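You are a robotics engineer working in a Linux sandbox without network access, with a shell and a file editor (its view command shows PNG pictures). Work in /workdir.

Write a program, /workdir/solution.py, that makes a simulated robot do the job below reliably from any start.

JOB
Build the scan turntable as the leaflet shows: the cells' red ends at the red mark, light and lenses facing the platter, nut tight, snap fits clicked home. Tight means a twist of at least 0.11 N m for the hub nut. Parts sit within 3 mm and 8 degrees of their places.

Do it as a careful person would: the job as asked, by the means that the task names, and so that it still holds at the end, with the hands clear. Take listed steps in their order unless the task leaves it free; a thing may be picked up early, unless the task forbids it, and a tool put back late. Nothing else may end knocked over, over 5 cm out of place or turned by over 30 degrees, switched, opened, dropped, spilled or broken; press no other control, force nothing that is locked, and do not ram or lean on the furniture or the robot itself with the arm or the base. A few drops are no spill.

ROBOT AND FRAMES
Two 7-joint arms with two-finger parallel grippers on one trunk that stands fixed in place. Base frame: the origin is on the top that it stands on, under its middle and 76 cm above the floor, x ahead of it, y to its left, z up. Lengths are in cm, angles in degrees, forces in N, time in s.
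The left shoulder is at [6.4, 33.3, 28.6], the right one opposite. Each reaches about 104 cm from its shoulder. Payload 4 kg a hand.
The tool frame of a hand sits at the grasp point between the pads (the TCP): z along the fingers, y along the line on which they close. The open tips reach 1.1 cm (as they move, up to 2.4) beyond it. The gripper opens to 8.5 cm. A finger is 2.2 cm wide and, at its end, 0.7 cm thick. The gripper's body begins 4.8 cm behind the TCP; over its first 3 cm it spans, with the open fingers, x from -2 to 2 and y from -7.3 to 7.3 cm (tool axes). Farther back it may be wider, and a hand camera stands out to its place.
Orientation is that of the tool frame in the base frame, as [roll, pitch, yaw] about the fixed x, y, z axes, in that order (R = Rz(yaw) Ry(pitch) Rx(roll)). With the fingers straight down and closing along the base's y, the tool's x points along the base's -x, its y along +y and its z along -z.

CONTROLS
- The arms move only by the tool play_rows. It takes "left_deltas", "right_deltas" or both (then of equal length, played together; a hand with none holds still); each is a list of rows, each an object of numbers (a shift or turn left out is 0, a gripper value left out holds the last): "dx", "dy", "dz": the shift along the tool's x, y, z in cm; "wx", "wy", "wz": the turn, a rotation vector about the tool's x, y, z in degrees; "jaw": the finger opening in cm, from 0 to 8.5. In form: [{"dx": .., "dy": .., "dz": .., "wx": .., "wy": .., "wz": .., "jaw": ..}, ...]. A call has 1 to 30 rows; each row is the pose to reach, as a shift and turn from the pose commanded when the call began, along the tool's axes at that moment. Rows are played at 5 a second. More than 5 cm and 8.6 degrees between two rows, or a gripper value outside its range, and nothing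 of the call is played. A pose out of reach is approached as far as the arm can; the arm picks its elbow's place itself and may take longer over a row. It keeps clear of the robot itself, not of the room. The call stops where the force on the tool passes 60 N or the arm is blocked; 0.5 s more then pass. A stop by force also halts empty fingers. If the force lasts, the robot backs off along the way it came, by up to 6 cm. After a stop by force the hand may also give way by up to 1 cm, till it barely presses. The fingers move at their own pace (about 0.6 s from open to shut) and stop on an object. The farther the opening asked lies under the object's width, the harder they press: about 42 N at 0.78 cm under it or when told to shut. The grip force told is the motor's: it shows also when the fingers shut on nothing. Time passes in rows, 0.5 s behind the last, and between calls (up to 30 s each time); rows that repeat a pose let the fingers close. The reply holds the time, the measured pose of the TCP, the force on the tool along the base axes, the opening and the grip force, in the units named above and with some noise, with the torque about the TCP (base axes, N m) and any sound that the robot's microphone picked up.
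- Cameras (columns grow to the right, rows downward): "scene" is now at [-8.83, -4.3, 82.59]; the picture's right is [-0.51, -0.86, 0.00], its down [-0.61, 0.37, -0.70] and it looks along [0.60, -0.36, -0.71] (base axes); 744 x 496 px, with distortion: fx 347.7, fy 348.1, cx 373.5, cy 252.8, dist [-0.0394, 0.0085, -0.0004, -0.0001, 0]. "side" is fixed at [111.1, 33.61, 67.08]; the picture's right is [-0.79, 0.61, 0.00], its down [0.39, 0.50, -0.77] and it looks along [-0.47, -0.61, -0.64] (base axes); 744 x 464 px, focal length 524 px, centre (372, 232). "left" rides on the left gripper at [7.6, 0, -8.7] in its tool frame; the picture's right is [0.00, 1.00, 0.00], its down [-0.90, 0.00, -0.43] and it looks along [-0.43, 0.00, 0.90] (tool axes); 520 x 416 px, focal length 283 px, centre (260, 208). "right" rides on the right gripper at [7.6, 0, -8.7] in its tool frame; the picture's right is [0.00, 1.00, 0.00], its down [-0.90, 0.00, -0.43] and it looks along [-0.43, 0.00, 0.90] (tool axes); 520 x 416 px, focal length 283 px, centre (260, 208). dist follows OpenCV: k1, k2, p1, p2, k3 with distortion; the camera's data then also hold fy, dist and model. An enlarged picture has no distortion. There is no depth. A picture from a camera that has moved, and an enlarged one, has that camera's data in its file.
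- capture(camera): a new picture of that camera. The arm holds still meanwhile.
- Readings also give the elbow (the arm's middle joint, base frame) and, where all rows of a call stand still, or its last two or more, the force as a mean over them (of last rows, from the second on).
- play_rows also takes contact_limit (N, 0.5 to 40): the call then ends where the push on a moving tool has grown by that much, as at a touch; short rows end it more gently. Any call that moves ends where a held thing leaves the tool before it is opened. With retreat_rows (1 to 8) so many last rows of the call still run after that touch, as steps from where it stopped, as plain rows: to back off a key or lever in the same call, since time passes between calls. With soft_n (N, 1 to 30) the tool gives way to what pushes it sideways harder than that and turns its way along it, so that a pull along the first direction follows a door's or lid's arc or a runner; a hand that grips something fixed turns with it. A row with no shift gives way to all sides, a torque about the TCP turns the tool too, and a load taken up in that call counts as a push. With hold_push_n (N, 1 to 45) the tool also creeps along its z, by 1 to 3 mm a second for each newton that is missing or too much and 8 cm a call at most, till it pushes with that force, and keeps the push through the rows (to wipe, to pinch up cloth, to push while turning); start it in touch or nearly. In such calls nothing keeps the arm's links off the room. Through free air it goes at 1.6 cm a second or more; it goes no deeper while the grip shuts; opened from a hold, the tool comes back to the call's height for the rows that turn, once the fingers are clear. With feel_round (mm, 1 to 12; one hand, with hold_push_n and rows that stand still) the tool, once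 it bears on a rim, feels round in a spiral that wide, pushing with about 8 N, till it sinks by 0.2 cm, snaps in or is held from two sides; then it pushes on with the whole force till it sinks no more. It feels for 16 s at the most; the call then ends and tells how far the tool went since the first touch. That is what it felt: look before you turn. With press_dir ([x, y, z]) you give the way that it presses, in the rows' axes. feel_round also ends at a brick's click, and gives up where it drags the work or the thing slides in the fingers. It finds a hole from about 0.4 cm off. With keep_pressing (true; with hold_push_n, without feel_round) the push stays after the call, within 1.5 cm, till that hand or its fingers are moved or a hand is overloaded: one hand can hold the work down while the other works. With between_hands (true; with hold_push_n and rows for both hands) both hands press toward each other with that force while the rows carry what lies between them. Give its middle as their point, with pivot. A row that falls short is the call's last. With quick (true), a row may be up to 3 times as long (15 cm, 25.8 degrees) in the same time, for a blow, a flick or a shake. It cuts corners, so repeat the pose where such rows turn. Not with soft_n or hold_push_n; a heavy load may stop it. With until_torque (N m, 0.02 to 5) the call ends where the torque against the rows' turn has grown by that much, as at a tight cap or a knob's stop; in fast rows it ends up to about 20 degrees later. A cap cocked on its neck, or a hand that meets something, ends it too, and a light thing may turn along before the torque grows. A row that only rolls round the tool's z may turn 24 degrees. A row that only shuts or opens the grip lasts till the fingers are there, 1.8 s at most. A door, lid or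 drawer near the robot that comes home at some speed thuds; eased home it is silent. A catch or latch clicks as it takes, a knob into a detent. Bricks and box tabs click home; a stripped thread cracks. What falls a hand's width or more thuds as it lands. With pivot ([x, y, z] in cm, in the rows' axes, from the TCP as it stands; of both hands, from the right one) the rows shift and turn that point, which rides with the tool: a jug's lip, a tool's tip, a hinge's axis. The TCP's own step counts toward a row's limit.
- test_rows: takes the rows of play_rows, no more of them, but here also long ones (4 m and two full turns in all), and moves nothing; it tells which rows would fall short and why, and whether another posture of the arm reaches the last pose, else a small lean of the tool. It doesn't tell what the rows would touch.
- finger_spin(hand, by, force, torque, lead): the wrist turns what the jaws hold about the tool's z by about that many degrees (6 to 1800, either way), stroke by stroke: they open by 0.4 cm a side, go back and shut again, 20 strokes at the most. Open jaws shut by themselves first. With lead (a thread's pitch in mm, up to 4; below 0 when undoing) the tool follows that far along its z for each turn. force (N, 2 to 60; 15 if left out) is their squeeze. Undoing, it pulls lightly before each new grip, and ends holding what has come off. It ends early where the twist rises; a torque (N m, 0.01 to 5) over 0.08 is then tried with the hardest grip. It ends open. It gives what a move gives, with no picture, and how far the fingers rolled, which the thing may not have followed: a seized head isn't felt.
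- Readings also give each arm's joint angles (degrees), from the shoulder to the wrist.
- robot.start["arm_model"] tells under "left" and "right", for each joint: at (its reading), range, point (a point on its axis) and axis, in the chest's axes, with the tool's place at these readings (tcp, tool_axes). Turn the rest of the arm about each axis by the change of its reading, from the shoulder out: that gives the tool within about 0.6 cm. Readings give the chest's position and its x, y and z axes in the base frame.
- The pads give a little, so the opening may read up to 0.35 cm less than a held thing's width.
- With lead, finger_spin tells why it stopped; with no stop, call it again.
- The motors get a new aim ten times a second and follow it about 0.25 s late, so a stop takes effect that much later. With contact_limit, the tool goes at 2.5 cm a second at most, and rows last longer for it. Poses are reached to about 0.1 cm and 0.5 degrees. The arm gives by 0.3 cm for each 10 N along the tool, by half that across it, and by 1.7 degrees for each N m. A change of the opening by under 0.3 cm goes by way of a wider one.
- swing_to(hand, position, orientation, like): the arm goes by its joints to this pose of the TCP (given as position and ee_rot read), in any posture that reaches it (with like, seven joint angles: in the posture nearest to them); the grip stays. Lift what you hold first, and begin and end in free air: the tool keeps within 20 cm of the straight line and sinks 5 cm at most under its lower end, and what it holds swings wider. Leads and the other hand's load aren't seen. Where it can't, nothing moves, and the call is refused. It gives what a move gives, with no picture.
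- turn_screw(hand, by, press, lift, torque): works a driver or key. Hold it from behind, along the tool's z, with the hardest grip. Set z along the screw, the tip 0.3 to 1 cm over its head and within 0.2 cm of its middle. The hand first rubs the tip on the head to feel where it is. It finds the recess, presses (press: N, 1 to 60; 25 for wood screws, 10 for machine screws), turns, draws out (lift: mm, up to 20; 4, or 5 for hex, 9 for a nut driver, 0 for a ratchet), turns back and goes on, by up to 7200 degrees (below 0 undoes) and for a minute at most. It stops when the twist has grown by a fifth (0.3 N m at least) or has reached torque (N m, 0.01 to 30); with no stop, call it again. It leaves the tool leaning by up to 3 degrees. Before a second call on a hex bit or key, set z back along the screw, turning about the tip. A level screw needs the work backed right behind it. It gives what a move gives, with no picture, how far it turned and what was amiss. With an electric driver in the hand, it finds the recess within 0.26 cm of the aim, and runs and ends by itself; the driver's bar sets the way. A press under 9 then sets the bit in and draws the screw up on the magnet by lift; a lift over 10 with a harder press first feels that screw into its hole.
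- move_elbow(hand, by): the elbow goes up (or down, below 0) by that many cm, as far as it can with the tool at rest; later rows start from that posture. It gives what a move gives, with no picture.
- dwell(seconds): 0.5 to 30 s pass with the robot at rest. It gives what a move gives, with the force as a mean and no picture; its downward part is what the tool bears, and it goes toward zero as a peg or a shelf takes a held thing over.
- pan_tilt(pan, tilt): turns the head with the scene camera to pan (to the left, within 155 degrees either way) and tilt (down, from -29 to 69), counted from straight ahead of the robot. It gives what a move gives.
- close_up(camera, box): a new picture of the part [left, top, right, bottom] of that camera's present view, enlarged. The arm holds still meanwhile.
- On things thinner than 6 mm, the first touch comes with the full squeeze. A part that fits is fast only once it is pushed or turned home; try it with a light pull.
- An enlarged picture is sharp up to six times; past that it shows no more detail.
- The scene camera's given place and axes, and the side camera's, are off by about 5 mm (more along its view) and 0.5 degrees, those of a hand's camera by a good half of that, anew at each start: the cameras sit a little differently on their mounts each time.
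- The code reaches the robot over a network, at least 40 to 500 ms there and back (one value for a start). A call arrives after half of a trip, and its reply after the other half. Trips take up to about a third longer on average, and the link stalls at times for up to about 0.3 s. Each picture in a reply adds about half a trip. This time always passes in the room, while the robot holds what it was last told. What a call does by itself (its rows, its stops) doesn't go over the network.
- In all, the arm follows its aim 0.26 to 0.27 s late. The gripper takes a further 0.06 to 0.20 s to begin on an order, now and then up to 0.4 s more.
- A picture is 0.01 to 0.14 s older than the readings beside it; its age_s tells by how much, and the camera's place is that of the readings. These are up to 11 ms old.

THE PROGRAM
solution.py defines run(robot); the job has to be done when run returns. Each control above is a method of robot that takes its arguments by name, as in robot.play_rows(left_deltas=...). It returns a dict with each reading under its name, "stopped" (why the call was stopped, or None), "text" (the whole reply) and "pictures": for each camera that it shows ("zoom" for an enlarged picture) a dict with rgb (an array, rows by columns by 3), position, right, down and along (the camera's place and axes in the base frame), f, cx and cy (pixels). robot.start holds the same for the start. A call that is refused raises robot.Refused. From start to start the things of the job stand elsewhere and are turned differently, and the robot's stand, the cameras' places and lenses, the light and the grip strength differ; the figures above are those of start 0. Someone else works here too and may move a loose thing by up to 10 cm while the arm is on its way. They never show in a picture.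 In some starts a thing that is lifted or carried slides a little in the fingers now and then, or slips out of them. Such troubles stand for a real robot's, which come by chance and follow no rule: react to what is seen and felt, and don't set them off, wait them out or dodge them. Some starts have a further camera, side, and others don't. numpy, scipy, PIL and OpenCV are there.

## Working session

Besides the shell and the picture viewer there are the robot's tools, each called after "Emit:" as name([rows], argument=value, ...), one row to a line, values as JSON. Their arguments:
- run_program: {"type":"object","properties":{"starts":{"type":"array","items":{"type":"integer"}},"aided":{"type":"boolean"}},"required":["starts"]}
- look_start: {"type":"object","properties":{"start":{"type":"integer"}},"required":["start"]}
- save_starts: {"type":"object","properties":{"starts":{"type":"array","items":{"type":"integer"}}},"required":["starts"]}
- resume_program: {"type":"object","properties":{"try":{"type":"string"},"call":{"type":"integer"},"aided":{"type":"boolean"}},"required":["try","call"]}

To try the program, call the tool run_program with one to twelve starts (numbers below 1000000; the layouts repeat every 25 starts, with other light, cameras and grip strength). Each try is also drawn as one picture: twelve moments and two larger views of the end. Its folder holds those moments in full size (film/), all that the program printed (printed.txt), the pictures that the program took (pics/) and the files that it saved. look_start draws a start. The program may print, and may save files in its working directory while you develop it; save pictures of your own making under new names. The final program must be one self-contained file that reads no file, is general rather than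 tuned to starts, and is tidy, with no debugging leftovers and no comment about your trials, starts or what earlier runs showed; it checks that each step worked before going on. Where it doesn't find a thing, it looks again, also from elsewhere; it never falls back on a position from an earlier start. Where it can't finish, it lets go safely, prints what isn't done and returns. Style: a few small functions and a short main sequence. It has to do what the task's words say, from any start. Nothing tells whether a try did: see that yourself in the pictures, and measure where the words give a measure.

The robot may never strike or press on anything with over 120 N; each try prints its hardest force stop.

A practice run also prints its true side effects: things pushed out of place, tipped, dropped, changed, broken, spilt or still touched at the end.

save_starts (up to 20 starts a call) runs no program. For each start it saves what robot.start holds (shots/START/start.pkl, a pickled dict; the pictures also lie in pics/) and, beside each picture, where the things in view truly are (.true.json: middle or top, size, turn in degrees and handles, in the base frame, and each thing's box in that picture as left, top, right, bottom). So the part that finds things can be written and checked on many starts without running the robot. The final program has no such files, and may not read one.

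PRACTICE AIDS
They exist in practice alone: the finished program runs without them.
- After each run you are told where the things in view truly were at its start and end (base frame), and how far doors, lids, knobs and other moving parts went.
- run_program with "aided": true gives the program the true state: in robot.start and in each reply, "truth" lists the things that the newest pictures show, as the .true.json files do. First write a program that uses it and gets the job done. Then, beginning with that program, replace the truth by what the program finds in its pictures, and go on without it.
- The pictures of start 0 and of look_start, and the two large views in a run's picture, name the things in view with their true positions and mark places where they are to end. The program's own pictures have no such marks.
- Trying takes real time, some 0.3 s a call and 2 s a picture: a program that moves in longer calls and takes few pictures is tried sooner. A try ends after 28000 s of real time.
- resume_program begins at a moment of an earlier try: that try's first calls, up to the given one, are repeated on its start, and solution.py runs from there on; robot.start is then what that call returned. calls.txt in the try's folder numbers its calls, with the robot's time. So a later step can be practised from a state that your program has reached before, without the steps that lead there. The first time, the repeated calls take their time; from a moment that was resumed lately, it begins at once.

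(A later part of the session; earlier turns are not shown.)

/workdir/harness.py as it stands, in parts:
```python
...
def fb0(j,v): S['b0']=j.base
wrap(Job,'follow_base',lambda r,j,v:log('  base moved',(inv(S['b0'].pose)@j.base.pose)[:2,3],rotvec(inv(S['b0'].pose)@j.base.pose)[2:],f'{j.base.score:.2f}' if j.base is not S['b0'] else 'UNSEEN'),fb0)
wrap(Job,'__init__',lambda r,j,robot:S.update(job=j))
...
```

```bash
cd /workdir; cat > lg.sh <<'E'
#!/bin/bash
# usage: lg.sh run from_pattern n
awk -v p="$2" 'index($0,p){f=1} f' runs/$1/log.txt | head -${3:-30} | cut -c1-${4:-150}
E
chmod +x lg.sh; ./lg.sh 025_start5 "== platter" 6; ./lg.sh 025_start3 "== control" 12;  ./lg.sh 025_start3 "DONE cell" 10; grep DONE runs/025_start5/log.txt | cut -c1-100; grep -h "base moved" runs/025_start5/log.txt | cut -d']' -f2- | tr '\n' ';' | sed 's/   base moved //g; s/  */ /g'
```

```text
[411 890s] == platter
[419 910s]   inspect platter at [23.52  1.47 -1.69] upset 180.0 score 0.84 err [ 0.03 -0.04 -1.61] moved 0.60
[419 910s]   SETBACK in move there is no way to take hold of it
[425 939s]   inspect platter at [23.54  1.49 -1.68] upset 180.0 score 0.83 err [ 0.03 -0.02 -1.6 ] moved 0.02
[425 939s]   SETBACK in move there is no way to take hold of it
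[431 968s]   inspect platter at [23.53  1.5  -1.68] upset 180.0 score 0.83 err [ 0.01 -0.01 -1.6 ] moved 0.02
[61 127s] == control card
[72 176s]   inspect control card at [-45.   -15.86   0.33] upset 0.0 score 0.53 err [ 0.02 -0.06 -0.12] moved 0.09
[72 176s]   grip w 1.6 open 2.9 cost 0 tilt 0->0 goal [-14.25  -3.61   0.4 ] tool [0.   0.   2.88]
[80 189s]   in hand: seen-held [-0.07  0.04 -0.15] [ 0.06 -0.29  0.15] score 0.48  [ 0.03 -0.07 -0.11]
[80 189s]   picked opening 1.60 q [-46.  39.  16. 110. -20.  34. 108.]
[82 195s]   in hand: seen-held [ 0.04  0.05 -0.33] [-0.46 -1.98  0.27] score 0.42  [-0.08 -0.02 -0.11]
[84 199s]   sink over 0.14 aside [ 0.04 -0.01] F [0.2 0.1 0.7]
[84 199s]   inserted [ 0.04 -0.01  0.14] fast False F [0.2 0.1 0.7]
[92 212s]   base moved [ 0.   -0.01] [0.13] 0.56
[92 212s]   inspect control card at [-14.33  -3.6   -1.14] upset 180.0 score 0.61 err [ 0.03 -0.01 -3.2 ] moved 0.13
[92 212s]   SETBACK in move there is no way to take hold of it
[98 237s]   base moved [ 0.02 -0.01] [-0.04] 0.56
[128 290s] DONE cell [-0.07 -0.03 -0.02] 0.0deg cpu 76 real 354
[128 290s] == cell
[134 302s]   inspect cell at [-15.64 -13.87  -0.49] upset 0.0 score 0.61 err [-0.07 -0.07  0.06] moved 0.06
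[140 326s]   inspect knob at [-22.45 -15.73  -0.31] upset 0.0 score 0.63 err [-0.07  0.    0.04] moved 0.17
[147 340s]   base moved [-0.01  0.04] [-0.06] 0.61
[147 340s]   inspect roller at [ -9.06 -15.51  -0.03] upset 0.0 score 0.58 err [-0.12  0.05  0.02] moved 0.08
[147 340s]   SETBACK in move there is no way to take hold of it
[153 351s]   inspect cell at [-15.64 -13.92  -0.53] upset 0.0 score 0.60 err [-0.1  -0.07  0.01] moved 0.05
[159 373s]   inspect knob at [-22.46 -15.82  -0.33] upset 0.0 score 0.76 err [-0.07 -0.05  0.02] moved 0.06
[165 383s]   base moved [-0.01 -0.01] [-0.04] 0.63
[86 241s] DONE control card [-0.07  0.07  0.05] 0.2deg cpu 77 real 332
[112 292s] DONE cell [-0.08  0.   -0.03] 0.0deg cpu 80 real 380
[138 345s] DONE cell [-0.07  0.   -0.03] 0.1deg cpu 83 real 430
[190 446s] DONE cover [0.02 0.01 0.05] 0.1deg cpu 86 real 513
[225 520s] DONE knob [ 0.02 -0.02  0.  ] 0.0deg cpu 88 real 572
[258 582s] DONE motor [-0.03  0.01 -0.04] 0.4deg cpu 90 real 624
[297 658s] DONE drive wheel [ 0.02 -0.    0.11] 0.0deg cpu 93 real 683
[322 711s] DONE bush [0.04 0.05 0.07] 0.0deg cpu 94 real 726
[350 768s] DONE roller [ 0.06  0.05 -0.04] 0.7deg cpu 97 real 779
[382 831s] DONE roller [ 0.01 -0.   -0.04] 0.9deg cpu 99 real 859
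[411 890s] DONE roller [-0.02 -0.01 -0.03] 0.7deg cpu 102 real 941
[ 0.02 -0.01] [0.11] 0.61;[ 0. -0.01] [-0.12] 0.60;[0. 0.01] [-0.13] 0.59;[-0.03 0.06] [0.15] 0.73;[0.01 0.03] [0.01] 0.69;[ 0. -0.05] [-0.12] 0.69;[-0.02 -0.01] [-0.02] 0.68;[0. 0.03] [0.05] 0.68;[-0. 0.01] [-0.01] 0.65;[-0.02 -0. ] [0.04] 0.71;[-0.02 0.02] [-0.05] 0.69;[ 0.02 -0.04] [-0.09] 0.68;[0.02 0.03] [0.07] 0.65;[ 0.01 -0.03] [-0.08] 0.65;[ 0.01 -0. ] [-0.09] 0.65;[-0.03 -0.01] [0.16] 0.67;
```

```bash
cd /workdir; for d in runs/025_*; do echo $d $(stat -c %y $d/prog_used.py | cut -c12-19) $(stat -c %y $d/log.txt | cut -c12-19) $(stat -c %y $d/film.png | cut -c12-19); done; ./lg.sh 025_start10 "== control" 400 130 | grep -v "base moved\|picked" | awk '/sink/{n++; if(n>5) next} !/sink/{n=0} 1' | head -75
```

```text
runs/025_start10 04:10:37 05:14:52 00:00:00
runs/025_start17 04:10:37 04:48:13 00:00:00
runs/025_start3 04:10:54 04:24:44 00:00:00
runs/025_start5 04:10:36 04:33:58 00:00:00
runs/025_start6 04:10:36 04:33:55 00:00:00
[55 119s] == control card
[62 163s]   inspect control card at [-42.69 -11.81   0.49] upset 0.0 score 0.53 err [-0.02 -0.12 -0.03] moved 0.10
[62 163s]   grip w 1.6 open 2.9 cost 0 tilt 0->0 goal [-14.25  -3.61   0.4 ] tool [0.   0.   2.88]
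[71 179s]   in hand: seen-held [-0.19 -0.01  0.04] [-0.18  0.38 -0.14] score 0.43  [-0.03 -0.02  0.  ]
[73 185s]   in hand: seen-held [ 0.27  0.02 -0.4 ] [-1.59  1.04  0.32] score 0.34  [0.04 0.01 0.05]
[79 191s]   sink over 1.25 aside [0.17 0.03] F [1.7  2.96 3.43]
[85 198s]   sink over 1.26 aside [0.15 0.1 ] F [-0.54 -0.04  3.84]
[91 204s]   sink over 1.25 aside [0.13 0.03] F [0.69 2.45 3.16]
[94 207s]   sink over 1.23 aside [0.12 0.08] F [-0.13  1.95  3.94]
[100 213s]   sink over 1.24 aside [0.14 0.04] F [-0.49 -0.1   3.29]
[208 327s]   SETBACK in insert it does not go into its seat
[214 337s]   recovered control card at [-29.97 -12.04   0.45] upset 0.2 score 0.53 err [ -5.27 -17.17  -3.07]
[220 346s]   inspect control card at [-30.05 -11.48   0.51] upset 0.0 score 0.48 err [-0.02  0.06 -0.01] moved 0.57
[220 346s]   grip w 1.6 open 2.9 cost 0 tilt 0->0 goal [-14.25  -3.61   0.4 ] tool [0.   0.   2.88]
[226 357s]   in hand: seen-held [-0.11 -0.01  0.06] [ 0.51  0.36 -0.2 ] score 0.50  [-0.1   0.04  0.  ]
[228 361s]   in hand: seen-held [ 0.22  0.01 -0.3 ] [-0.45  0.76  0.53] score 0.39  [-0.07 -0.01  0.07]
[231 366s]   sink over 0.47 aside [0.05 0.07] F [-1.17 -0.41  4.  ]
[234 369s]   sink over 0.47 aside [0.06 0.07] F [ 0.82 -1.31  3.53]
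[237 373s]   sink over 0.49 aside [-0.03  0.04] F [-0.7  -0.41  3.45]
[240 376s]   sink over 0.47 aside [0.09 0.07] F [-1.57 -2.69  3.32]
[246 382s]   sink over 0.47 aside [0.05 0.09] F [ 0.85 -2.32  3.91]
[354 491s]   SETBACK in insert it does not go into its seat
[360 503s]   recovered control card at [-29.97 -12.07   0.45] upset 0.3 score 0.48 err [ -5.15 -17.    -3.07]
[366 511s]   inspect control card at [-30.08 -11.78   0.51] upset 0.0 score 0.50 err [-0.04  0.03 -0.01] moved 0.32
[366 511s]   grip w 1.6 open 2.9 cost 0 tilt 0->0 goal [-14.25  -3.61   0.4 ] tool [0.   0.   2.88]
[372 522s]   in hand: seen-held [-0.1  -0.01  0.04] [-0.04  0.35 -0.27] score 0.49  [-0.08  0.06  0.  ]
[374 526s]   in hand: seen-held [-0.05 -0.   -0.04] [-0.52  0.2  -0.16] score 0.43  [-0.06 -0.06  0.01]
[377 530s]   sink over 0.86 aside [-0.05  0.07] F [ 0.6  -0.43  3.62]
[383 537s]   sink over 0.16 aside [-0.2   0.05] F [-1.8 -1.2 -0.4]
[383 537s]   inserted [-0.2   0.05  0.16] fast False F [-1.8 -1.2 -0.4]
[391 549s]   inspect control card at [-14.22  -3.62   2.18] upset 0.0 score 0.50 err [-0.05 -0.01  0.06] moved 0.06
[391 549s] DONE control card [ 0.03 -0.01  0.14] 0.5deg cpu 94 real 768
[391 549s] == cell
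[397 562s]   inspect cell at [-17.88 -12.16  -0.18] upset 0.0 score 0.58 err [-0.04 -0.04  0.  ] moved 0.17
[397 562s]   grip w 1.38 open 2.7 cost 0 tilt 0->0 goal [-14.24   0.8    1.05] tool [1.98 0.   0.  ]
[403 570s]   in hand: seen-held [-0.02 -0.01 -0.04] [-0.01  1.36 -0.11] score 0.50  [-0.11 -0.07  0.01]
[405 573s]   in hand: seen-held [-0.01 -0.01 -0.05] [-0.03  1.39 -0.11] score 0.52  [-0.1  -0.03 -0.  ]
[408 578s]   sink over 0.51 aside [-0.12  0.03] F [-1.92 -4.06  2.27]
[409 579s]       play_rows heard: snap
[409 579s]   inserted [-0.11 -0.02 -0.02] fast True F [-2.68 -4.66  6.6 ]
[417 591s]   inspect cell at [-14.27   0.82   1.11] upset 0.0 score 0.56 err [-0.04  0.01  0.09] moved 0.11
[417 591s] DONE cell [-0.06  0.02  0.06] 0.2deg cpu 96 real 816
[417 591s] == cell
[423 603s]   inspect cell at [ -8.6  -19.66  -0.48] upset 0.0 score 0.57 err [-0.11  0.02  0.  ] moved 0.15
[423 603s]   grip w 1.38 open 2.1 cost 14 tilt 0->0 goal [-14.24   4.01   1.05] tool [1.98 0.   0.  ]
[429 612s]   in hand: seen-held [-0.08 -0.01  0.04] [ 0.    1.16 -0.16] score 0.49  [-0.05 -0.01  0.02]
[431 617s]   in hand: seen-held [-0.04 -0.01 -0.  ] [-0.01  1.33 -0.14] score 0.54  [-0.02 -0.04  0.01]
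[434 621s]   sink over 0.44 aside [-0.07 -0.06] F [-1.19 -1.77  3.11]
[435 623s]       play_rows heard: snap
[435 623s]   inserted [-0.09 -0.06  0.01] fast True F [-2.38 -2.01  6.86]
[443 635s]   inspect cell at [-14.25   4.03   1.15] upset 0.0 score 0.54 err [-0.1   0.01  0.13] moved 0.14
[443 635s] DONE cell [-0.03  0.02  0.1 ] 0.4deg cpu 99 real 896
[443 635s] == cover
[451 648s]   inspect cover at [-35.91   8.17   0.13] upset 0.0 score 0.73 err [-0.01  0.01  0.01] moved 0.09
[451 648s]   grip w 1.24 open 2.5 cost 10 tilt 20->20 goal [-14.24  -0.     1.6 ] tool [0.   2.32 3.67]
[457 656s]   in hand: seen-held [-0.04  0.    0.02] [ 0.25  0.42 -0.47] score 0.70  [0.06 0.03 0.03]
[460 666s]   in hand: seen-held [-0.07  0.02  0.08] [-1.03 -0.06 -0.09] score 0.61  [0.01 0.04 0.4 ]
[463 671s]   sink over 0.82 aside [ 0.13 -0.1 ] F [-1.51  1.21  2.15]
[464 673s]       play_rows heard: snap
[464 673s]   inserted [ 0.03 -0.    0.38] fast True F [-4.17  1.99  5.86]
[472 687s]   inspect cover at [-14.26  -0.02   2.89] upset 0.0 score 0.72 err [-0.04 -0.05 -0.03] moved 0.31
[472 687s] DONE cover [-0.02 -0.02  0.06] 0.1deg cpu 101 real 979
[472 687s] == knob
[478 698s]   inspect knob at [-47.97  -6.97  -0.9 ] upset 90.0 score 0.56 err [-0.05 -0.02  0.08] moved 0.10
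[478 698s]   grip w 2.2 open 3.5 cost 42 tilt 60->30 goal [-14.22  -3.62   2.74] tool [-1.64  0.    2.79]
[484 708s]   in hand: seen-held [-0.14 -0.   -0.  ] [ 0.31  1.16 -0.07] score 0.50  [-0.03 -0.07  0.06]
[485 713s]       play_rows stopped in row 18 (right hand): the held thing left the tool; the commanded pose is now the measured on
[488 716s]   recovered knob at [-41.69  -7.64   0.06] upset 77.6 score 0.56 err [4.9  3.91 1.04]
[488 716s]   SETBACK in move it slipped out of the fingers
[495 731s]   inspect knob at [-42.72  -6.65  -0.24] upset 0.0 score 0.67 err [ 0.07 -0.11  0.04] moved 2.37
[495 731s]   grip w 2.2 open 3.5 cost 0 tilt 0->0 goal [-14.22  -3.62   2.74] tool [0.   0.   2.76]
[503 744s]   in hand: seen-held [-0.11 -0.   -0.1 ] [ 0.3  -6.76  0.05] score 0.58  [ 0.08 -0.13  0.05]
[505 750s]   in hand: seen-held [-0.09 -0.01 -0.12] [-0.05 -6.3  -0.01] score 0.54  [0.16 0.   0.08]
[508 754s]   sink over 0.61 aside [0.02 0.02] F [-0.3  1.1  0.3]
[512 758s]   sink over 0.62 aside [-0.    0.02] F [ 0.4 -0.6  0.4]
```

```bash
cd /workdir && wc -l src/*.py && cat src/a_geometry.py src/b_kit.py
```

```text
  230 src/a_geometry.py
  189 src/b_kit.py
  356 src/c_vision.py
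  198 src/d_bench.py
  167 src/e_arm.py
  183 src/f_plan.py
  366 src/g_job.py
 1689 total
"""Builds the scan turntable from its loose parts, in the leaflet's order.

The hand camera finds the base and the parts by matching edge models of them. Each part is
looked at closely, gripped, seen again in the fingers, felt into its seat and checked there.
Lengths are in cm, angles in degrees, forces in N; a pose is a 4 x 4 matrix.
"""
import contextlib
import functools
import itertools
import re
from dataclasses import dataclass, replace

import cv2
import numpy as np
from numpy.lib.stride_tricks import sliding_window_view
from scipy import ndimage
from scipy.spatial.transform import Rotation


class Setback(Exception):
    """A step did not work out; it may be tried anew."""


class Lost(Setback):
    """A part is nowhere to be seen."""


# ---------------------------------------------------------------- poses

UP = np.array([0.0, 0.0, 1.0])
DOWN = np.diag([-1.0, 1.0, -1.0, 1.0])


def norm(v):
    return np.linalg.norm(v, axis=-1)


def unit(v):
    return np.asarray(v, float) / np.maximum(norm(v), 1e-12)[..., None]


def angle(a, b):
    return np.degrees(np.arccos(np.clip((unit(a) * unit(b)).sum(-1), -1, 1)))


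def pose(place=(0, 0, 0), turn=(0, 0, 0)):
    T = np.eye(4)
    T[:3, :3] = cv2.Rodrigues(np.radians(np.array(turn, float)))[0]
    T[:3, 3] = place
    return T


def shift(x=0, y=0, z=0):
    return pose((x, y, z))


def spin(degrees):
    return pose(turn=(0, 0, degrees))


def pitch(degrees):
    return pose(turn=(0, degrees, 0))


def placed(T, place):
    """The pose T, turned as it is, at another place."""
    return pose(np.asarray(place) - T[:3, 3]) @ T


def inv(T):
    return np.linalg.inv(T)


def apply(T, points):
    return np.asarray(points, float) @ T[:3, :3].T + T[:3, 3]


def rotvec(T):
    return Rotation.from_matrix(T[:3, :3]).as_rotvec(degrees=True)


def swing(a, b):
    """The rotation vector that takes direction a to direction b the shortest way."""
    return unit(np.cross(a, b)) * angle(a, b)


def between(A, B, share):
    step = inv(A) @ B
    return A @ pose(step[:3, 3] * share, rotvec(step) * share)


def straight(A, B, step):
    """Poses along the line from A to B, a row apart."""
    way = inv(A) @ B
    count = int(np.ceil(max(norm(way[:3, 3]) / step, norm(rotvec(way)) / 8, 1e-6)))
    return [between(A, B, (i + 1) / count) for i in range(count)]


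# ---------------------------------------------------------------- shapes

class Solid:
    """A convex body between two outlines of equally many corners."""

    def __init__(self, lower, upper, colour, smooth=False):
        self.lower, self.upper = np.array(lower, float), np.array(upper, float)
        self.colour, self.smooth = colour, smooth

    def moved(self, T):
        return Solid(apply(T, self.lower), apply(T, self.upper), self.colour, self.smooth)

    def planes(self):
        """Outward normals and offsets of the sides, the bottom and the top."""
        low, up = self.lower, self.upper
        axis = unit(np.cross(low[1] - low[0], low[2] - low[1]))
        normals = np.vstack([unit(np.cross(np.roll(low, -1, 0) - low, up - low)), -axis, axis])
        return normals, (normals * np.vstack([low, low[0], up[0]])).sum(1)

    def edges(self):
        """Both ends of each edge, the normals beside it, and whether it shows as outline only."""
        low, up, count = self.lower, self.upper, len(self.lower)
        normals = self.planes()[0]
        side, (bottom, top) = normals[:count], normals[count:, None].repeat(count, 1)
        sharp = np.zeros(count, bool)
        if norm(up[0] - low[0]) < 2 * PAINT:
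            return [(up, np.roll(up, -1, 0), top, top, sharp)]
        return [(up, np.roll(up, -1, 0), top, side, sharp),
                (low, np.roll(low, -1, 0), bottom, side, sharp),
                (low, up, np.roll(side, 1, 0), side, sharp | self.smooth)]

    def surface(self, gap):
        """Points spread evenly over the faces."""
        low, up = self.lower, self.upper
        low2, up2 = np.roll(low, -1, 0), np.roll(up, -1, 0)
        a, b, c = (np.vstack(x) for x in zip((low, low2, up), (up2, up, low2),
                                             (0 * low + low.mean(0), low, low2),
                                             (0 * up + up.mean(0), up, up2)))
        area = np.cumsum(norm(np.cross(b - a, c - a)) / 2) / gap ** 2
        k = np.arange(0.5, max(area[-1], 1))
        face = np.minimum(np.searchsorted(area, k), len(a) - 1)
        u, v = np.sqrt(k * 0.7548777 % 1)[:, None], (k * 0.5698403 % 1)[:, None]
        return a[face] + u * ((b - a)[face] + v * (c - b)[face])


PAINT = 0.01


def span(extent):
    return (-extent / 2, extent / 2) if np.isscalar(extent) else extent


def rectangle(x, y, z):
    (x0, x1), (y0, y1) = span(x), span(y)
    return [(x0, y0, z), (x1, y0, z), (x1, y1, z), (x0, y1, z)]


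def box(x, y, z, colour):
    return Solid(rectangle(x, y, z[0]), rectangle(x, y, z[1]), colour)


def cylinder(diameter, z, colour, top=None, at=(0, 0), corners=24):
    a = np.arange(corners) * 2 * np.pi / corners
    low, up = (np.c_[at[0] + d / 2 * np.cos(a), at[1] + d / 2 * np.sin(a), np.full(corners, h)]
               for d, h in zip((diameter, top or diameter), z))
    return Solid(low, up, colour, smooth=True)


def painted(z):
    """The height span of a mark, or a hole's mouth, on a face at height z."""
    return z, z + PAINT


def walls(x, y, z, thick, colour):
    (x0, x1), (y0, y1) = span(x), span(y)
    return [box((x0, x0 + thick), y, z, colour), box((x1 - thick, x1), y, z, colour),
            box(x, (y0, y0 + thick), z, colour), box(x, (y1 - thick, y1), z, colour)]


def moved(solids, T):
    return [solid.moved(T) for solid in solids]


class Model:
    """A thing made of solids, as points along its edges and on its faces."""

    def __init__(self, solids, gap=0.2):
        self.solids = solids
        edges = [edge for solid in solids for edge in solid.edges()]
        a, b, left, right, smooth = (np.concatenate(x) for x in zip(*edges))
        count = np.maximum(1, np.round(norm(b - a) / gap)).astype(int)
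        edge = np.repeat(np.arange(len(a)), count)
        share = np.concatenate([(np.arange(n) + 0.5) / n for n in count])
        self.points, self.along = a[edge] + (b - a)[edge] * share[:, None], unit(b - a)[edge]
        self.length = (norm(b - a) / count)[edge]
        self.left, self.right, self.smooth = left[edge], right[edge], smooth[edge]
        faces = [solid.surface(1.5 * gap) for solid in solids]
        self.surface = np.vstack(faces)
        self.palette, colours = np.unique([solid.colour for solid in solids], return_inverse=True)
        self.colours = np.repeat(colours, [len(face) for face in faces])
        self.corners = np.vstack([ring for solid in solids for ring in (solid.lower, solid.upper)])
        self.first_corner = np.cumsum([0] + [2 * len(solid.lower) for solid in solids[:-1]])
        self.cloud = np.vstack([self.points, self.surface])
        normals, offsets = zip(*(solid.planes() for solid in solids))
        self.normals, self.offsets = np.vstack(normals), np.concatenate(offsets)
        self.first = np.cumsum([0] + [len(o) for o in offsets[:-1]])
        self.middle = (self.cloud.min(0) + self.cloud.max(0)) / 2
        self.radius = norm(self.cloud - self.middle).max()

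    def holds(self, points, margin=0):
        """Which points lie in a solid."""
        outside = np.maximum.reduceat(points @ self.normals.T - self.offsets, self.first, 1)
        return (outside < margin).any(1)

    def hides(self, points, eye):
        """Which points lie in or behind a solid, seen from the eye."""
        start = self.normals @ eye - self.offsets + 0.004
        slope = (points - eye) @ self.normals.T
        cross = -start / np.where(abs(slope) < 1e-9, 1e-9, slope)
        enter = np.maximum.reduceat(np.where(slope < 0, cross, -np.inf), self.first, 1)
        leave = np.minimum.reduceat(np.where(slope >= 0, cross, np.inf), self.first, 1)
        return ((enter < leave) & (enter < 1) & (leave > 0)).any(1)

    def edges_seen(self, eye, most):
        left, right = (((eye - self.points) * n).sum(1) > 0 for n in (self.left, self.right))
        i = np.flatnonzero(np.where(self.smooth, left ^ right, left | right))
        i = i[::1 + len(i) // (2 * most)]
        return i[~self.hides(self.points[i], eye)]

    def surface_seen(self, eye, most):
        i = np.arange(0, len(self.surface), 1 + len(self.surface) // (2 * most))
        return i[~self.hides(self.surface[i], eye)]
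# ---------------------------------------------------------------- the kit

ROUND = 48
LYING, TUMBLED = (pitch(90),), (pitch(90), pitch(-90), pose(turn=(90, 0, 0)),
                                pose(turn=(-90, 0, 0)))


@dataclass
class Hold:
    """Where the pads may take a part: how wide it is there, the point that they must cover,
    how far beyond it they reach at least and at best, and the turn of their closing line."""
    width: float
    point: tuple
    depth: tuple
    turn: float = 0


@dataclass(eq=False)
class Kind:
    """A kind of part. Its frame lies under its middle, with z along its axis."""
    name: str
    model: Model
    colour: str
    folds: int                  # in so many turns about z it is the same
    holds: tuple = ()
    entry: float = 0            # so far over its seat it meets the build
    snap: float = 0             # the push that clicks it home
    short: float = 0            # it is let go so far over its seat, and pressed from above
    top: tuple = None           # where, from its seat, shut fingers may press on it
    rests: tuple = (np.eye(4),)  # the ways it is likely to lie, the right one first


@dataclass(eq=False)
class Thing:
    kind: Kind
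    pose: np.ndarray
    score: float = 0
    fast: bool = False          # it has clicked home, or is tight

    @property
    def middle(self):
        return apply(self.pose, self.kind.model.middle)

    @property
    def cloud(self):
        return apply(self.pose, self.kind.model.cloud)


def fork(gap, width, floor, height):
    return [box(0.6, (-width / 2, -gap / 2), (0, height), 'black'),
            box(0.6, (gap / 2, width / 2), (0, height), 'black'),
            box(0.6, width, (0, floor), 'black')]


def base_solids():
    solids = [box((-18, 12), 13.9, (-1.2, 0), 'pale'),
              cylinder(2, (0, 1.33), 'metal'), cylinder(1, (1.33, 4.6), 'metal'),
              cylinder(0.58, (4.6, 5.9), 'metal', corners=12),
              *walls((-17.47, -11.04), 13.02, (0, 2.2), 0.3, 'grey'),
              *walls((-9.66, -5.83), 5.13, (0, 0.5), 0.3, 'black'),
              *walls((8.07, 10.97), 2.9, (0, 2.35), 0.42, 'black')]
    for turn, radius in itertools.product((0, 120, 240), (3.83, 5.8)):
        solids += moved(fork(0.7, 1.27, 0.93, 1.8), spin(turn) @ shift(radius))
    for x in (-16.06, -12.45):
        solids += [cylinder(1, (0, 0.38), 'black', at=(x, -3.61), corners=12),
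                   cylinder(0.39, (0.38, 1.3), 'metal', at=(x, -3.61), corners=8)]
        for y in (0.8, 4.01):
            solids += moved(fork(1.5, 2.08, 0.25, 1.1), shift(x, y))
    return solids


def mouth(diameter):
    """The mouth of a bore in a part's foot."""
    return cylinder(diameter, painted(0), 'hole').moved(pitch(180))


def turned(colour, *profile):
    """A round body through these diameters and heights, bored for a shaft."""
    return [mouth(0.66), *(cylinder(lower, (bottom, top), colour, top=upper)
                           for (lower, bottom), (upper, top) in itertools.pairwise(profile)
                           if top > bottom)]


def shaft(bottom, top):
    return [cylinder(0.62, (bottom, top - 0.2), 'metal', corners=12),
            cylinder(0.62, (top - 0.2, top), 'metal', top=0.33, corners=12)]


def stud(x, z):
    return [box((x - 0.49, x + 0.49), 0.98, (z, z + 0.65), 'metal'),
            Solid(rectangle((x - 0.49, x + 0.49), 0.98, z + 0.65),
                  rectangle((x - 0.35, x + 0.35), 0.7, z + 0.92), 'metal')]


def arrow(z):
    return [(-2.07, 0, z), (-0.58, -1.08, z), (-0.58, 1.08, z)]


PILLAR = Kind('arm', Model([cylinder(11, (0, 36), 'pale', corners=12)], 5), 'pale', ROUND)
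BASE = Kind('base', Model(base_solids(), 0.4), 'pale', 1)
CARD = Kind(
    'control card',
    Model([box(5, 4, (0, 0.16), 'green'), box(1.52, 1.52, (0.16, 1.44), 'metal'),
           cylinder(0.9, (1.44, 2.18), 'metal'), *shaft(2.18, 3.28),
           *(cylinder(0.56, painted(0.16), 'hole', at=(x, 0)) for x in (-1.8, 1.8))]),
    'green', 2, [Hold(1.6, (0, 0, 1), (0, 0.55), turn) for turn in (0, 90)], entry=0.9)
CELL = Kind(
    'cell',
    Model([cylinder(1.38, (-2.45, 1.37), 'green'), cylinder(1.38, (1.37, 2.38), 'red'),
           cylinder(0.5, (2.38, 2.5), 'hole')]),
    'green', ROUND, [Hold(1.38, (0, 0, 0), (0.22, 0.45))], entry=0.9, snap=12, top=(0, 0, 0.69),
    rests=LYING)
COVER = Kind(
    'cover',
    Model([box(5.7, 12.3, (0, 0.62), 'blue'), box(6.35, 12.95, (0.62, 0.87), 'blue'),
           box(1.15, (0.05, 4.35), (0.87, 2.45), 'blue'),
           cylinder(1.26, painted(0.87), 'hole', at=(0, -3.6))], 0.3),
    'blue', 1, [Hold(1.24, (0, 1.6, 1.7), (0, 0.65), 90)], entry=2.0, snap=10, top=(0, 1.2, 2.45))
KNOB = Kind(
    'knob', Model(turned('yellow', (2.2, 0), (2.2, 1.28), (2.16, 1.66), (1.88, 1.82)), 0.15),
    'yellow', ROUND, [Hold(2.2, (0, 0, 0.95), (0, 0.6))], entry=1.0, snap=5, short=0.4, top=(0, 0, 1.8),
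    rests=(np.eye(4), *LYING))
MOTOR = Kind(
    'motor',
    Model([box(3.1, 4.22, (0, 1.8), 'grey'), cylinder(1.15, (1.8, 1.93), 'metal'),
           *shaft(1.93, 3)]),
    'grey', 2, [Hold(4.4, (0, 0, 1.25), (0, 0.5)), Hold(3.2, (0, 0, 1.25), (0, 0.5), 90)],
    entry=0.6, snap=8, top=(0, 0, 3))
WHEEL = Kind(
    'drive wheel', Model(turned('red', (2.4, 0), (2.4, 1.34), (1.77, 1.71)), 0.15),
    'red', ROUND, [Hold(2.4, (0, 0, 0.85), (0, 0.6))], entry=1.1, snap=5, short=0.4, top=(0, 0, 1.71),
    rests=(np.eye(4), *LYING))
BUSH = Kind(
    'bush',
    Model([cylinder(2.6, (0, 1), 'yellow'), cylinder(1.12, painted(1), 'hole'), mouth(1.12)], 0.15),
    'yellow', ROUND, [Hold(2.6, (0, 0, 0.6), (0, 0.4))], entry=4.6)
ROLLER = Kind(
    'roller',
    Model([cylinder(2.17, (-0.6, 0.6), 'pale'), cylinder(0.6, (-1.35, 1.35), 'metal')], 0.15),
    'pale', ROUND, [Hold(2.17, (0, 0, 0), (0.25, 0.5))], entry=1.7, rests=LYING)
PLATTER = Kind(
    'platter',
    Model([cylinder(12.95, (0, 0.62), 'black', corners=48), cylinder(5, (0.62, 1.43), 'black'),
           cylinder(3.9, (1.43, 2.22), 'black'), cylinder(1.13, painted(2.22), 'hole')], 0.3),
    'black', ROUND, [Hold(5, (0, 0, 1.05), (0, 0.3)), Hold(3.9, (0, 0, 1.85), (0, 0.3))],
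    entry=3.6)
NUT = Kind(
    'nut',
    Model(turned('grey', (1.33, 0), (1.33, 0.42), (2.36, 0.42), (2.36, 1.4), (2.35, 1.76),
                 (2.07, 1.94)), 0.15),
    'grey', ROUND, [Hold(2.36, (0, 0, 1.1), (0, 0.55))], entry=0.7, rests=(np.eye(4), *LYING))
STAGE = Kind(
    'stage', Model([cylinder(5, (0, 3.35), 'grey', corners=36), mouth(4.1)]),
    'grey', ROUND, [Hold(5, (0, 0, 2.4), (0, 1.1))], entry=2.8, snap=8, top=(0, 0, 3.35))
MAST = Kind(
    'mast',
    Model([box(1.98, 1.98, (0, 12.5), 'metal'), box((-3.55, -0.99), 1.41, (7.58, 8.23), 'metal'),
           *stud(0, 12.5), *stud(-2.4, 8.23)], 0.25),
    'metal', 1, [Hold(1.98, (0, 0, z), (0, 1), turn)
                 for z, turn in ((11, 0), (11, 90), (8.5, 0), (6, 0), (5.5, 90))],
    entry=2.4, snap=10, top=(0, 0, 13.42), rests=(np.eye(4), *TUMBLED))
LIGHT = Kind(
    'light',
    Model([box(1.78, 4.8, (0, 2), 'black'), box((-0.85, -0.3), 4.25, painted(2), 'pale'),
           box((-0.98, -0.89), 4.25, (0.22, 1.78), 'grey')], 0.15),
    'black', 1, [Hold(4.8, (0, 0, 1.2), (0, 0.8)), Hold(1.87, (-0.05, 0, 1.2), (0, 0.8), 90)],
    entry=1.0, snap=8, top=(0, 0, 2))
HEAD = Kind(
    'camera head',
    Model([box(2.4, 5.38, (0, 1.02), 'blue'), Solid(arrow(3.48), arrow(3.48 + PAINT), 'pale'),
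           Solid(rectangle(2.4, 5.38, 1.02), rectangle((-2.61, 1.18), 5.38, 3.48), 'blue')]),
    'blue', 1, [Hold(5.38, (-0.2, 0, 2.4), (0, 1.2)), Hold(3.8, (-0.71, 0, 3), (0, 0.7), 90)],
    entry=1.0, snap=8, top=(0, 0, 3.48))

# The leaflet's steps: each part, what it goes on, and its seat in the frame of that.
STEPS = [(CARD, BASE, shift(-14.25, -3.61, 0.4)),
         *((CELL, BASE, shift(-14.24, y, 1.05) @ pitch(90)) for y in (0.8, 4.01)),
         (COVER, BASE, shift(-14.24, 0, 1.6)),
         (KNOB, CARD, shift(z=2.2)),
         (MOTOR, BASE, shift(-7.75)),
         (WHEEL, MOTOR, shift(z=1.93)),
         (BUSH, BASE, shift(z=1.33)),
         *((ROLLER, BASE, spin(turn) @ shift(4.81, 0, 1.2) @ pitch(90)) for turn in (0, 120, 240)),
         (PLATTER, BASE, shift(z=2.33)),
         (NUT, BASE, shift(z=5.2)),
         (STAGE, BASE, shift(z=3.78)),
         (MAST, BASE, shift(9.52)),
         (LIGHT, MAST, shift(-2.4, 0, 8.23)),
         (HEAD, MAST, shift(z=12.5))]
```

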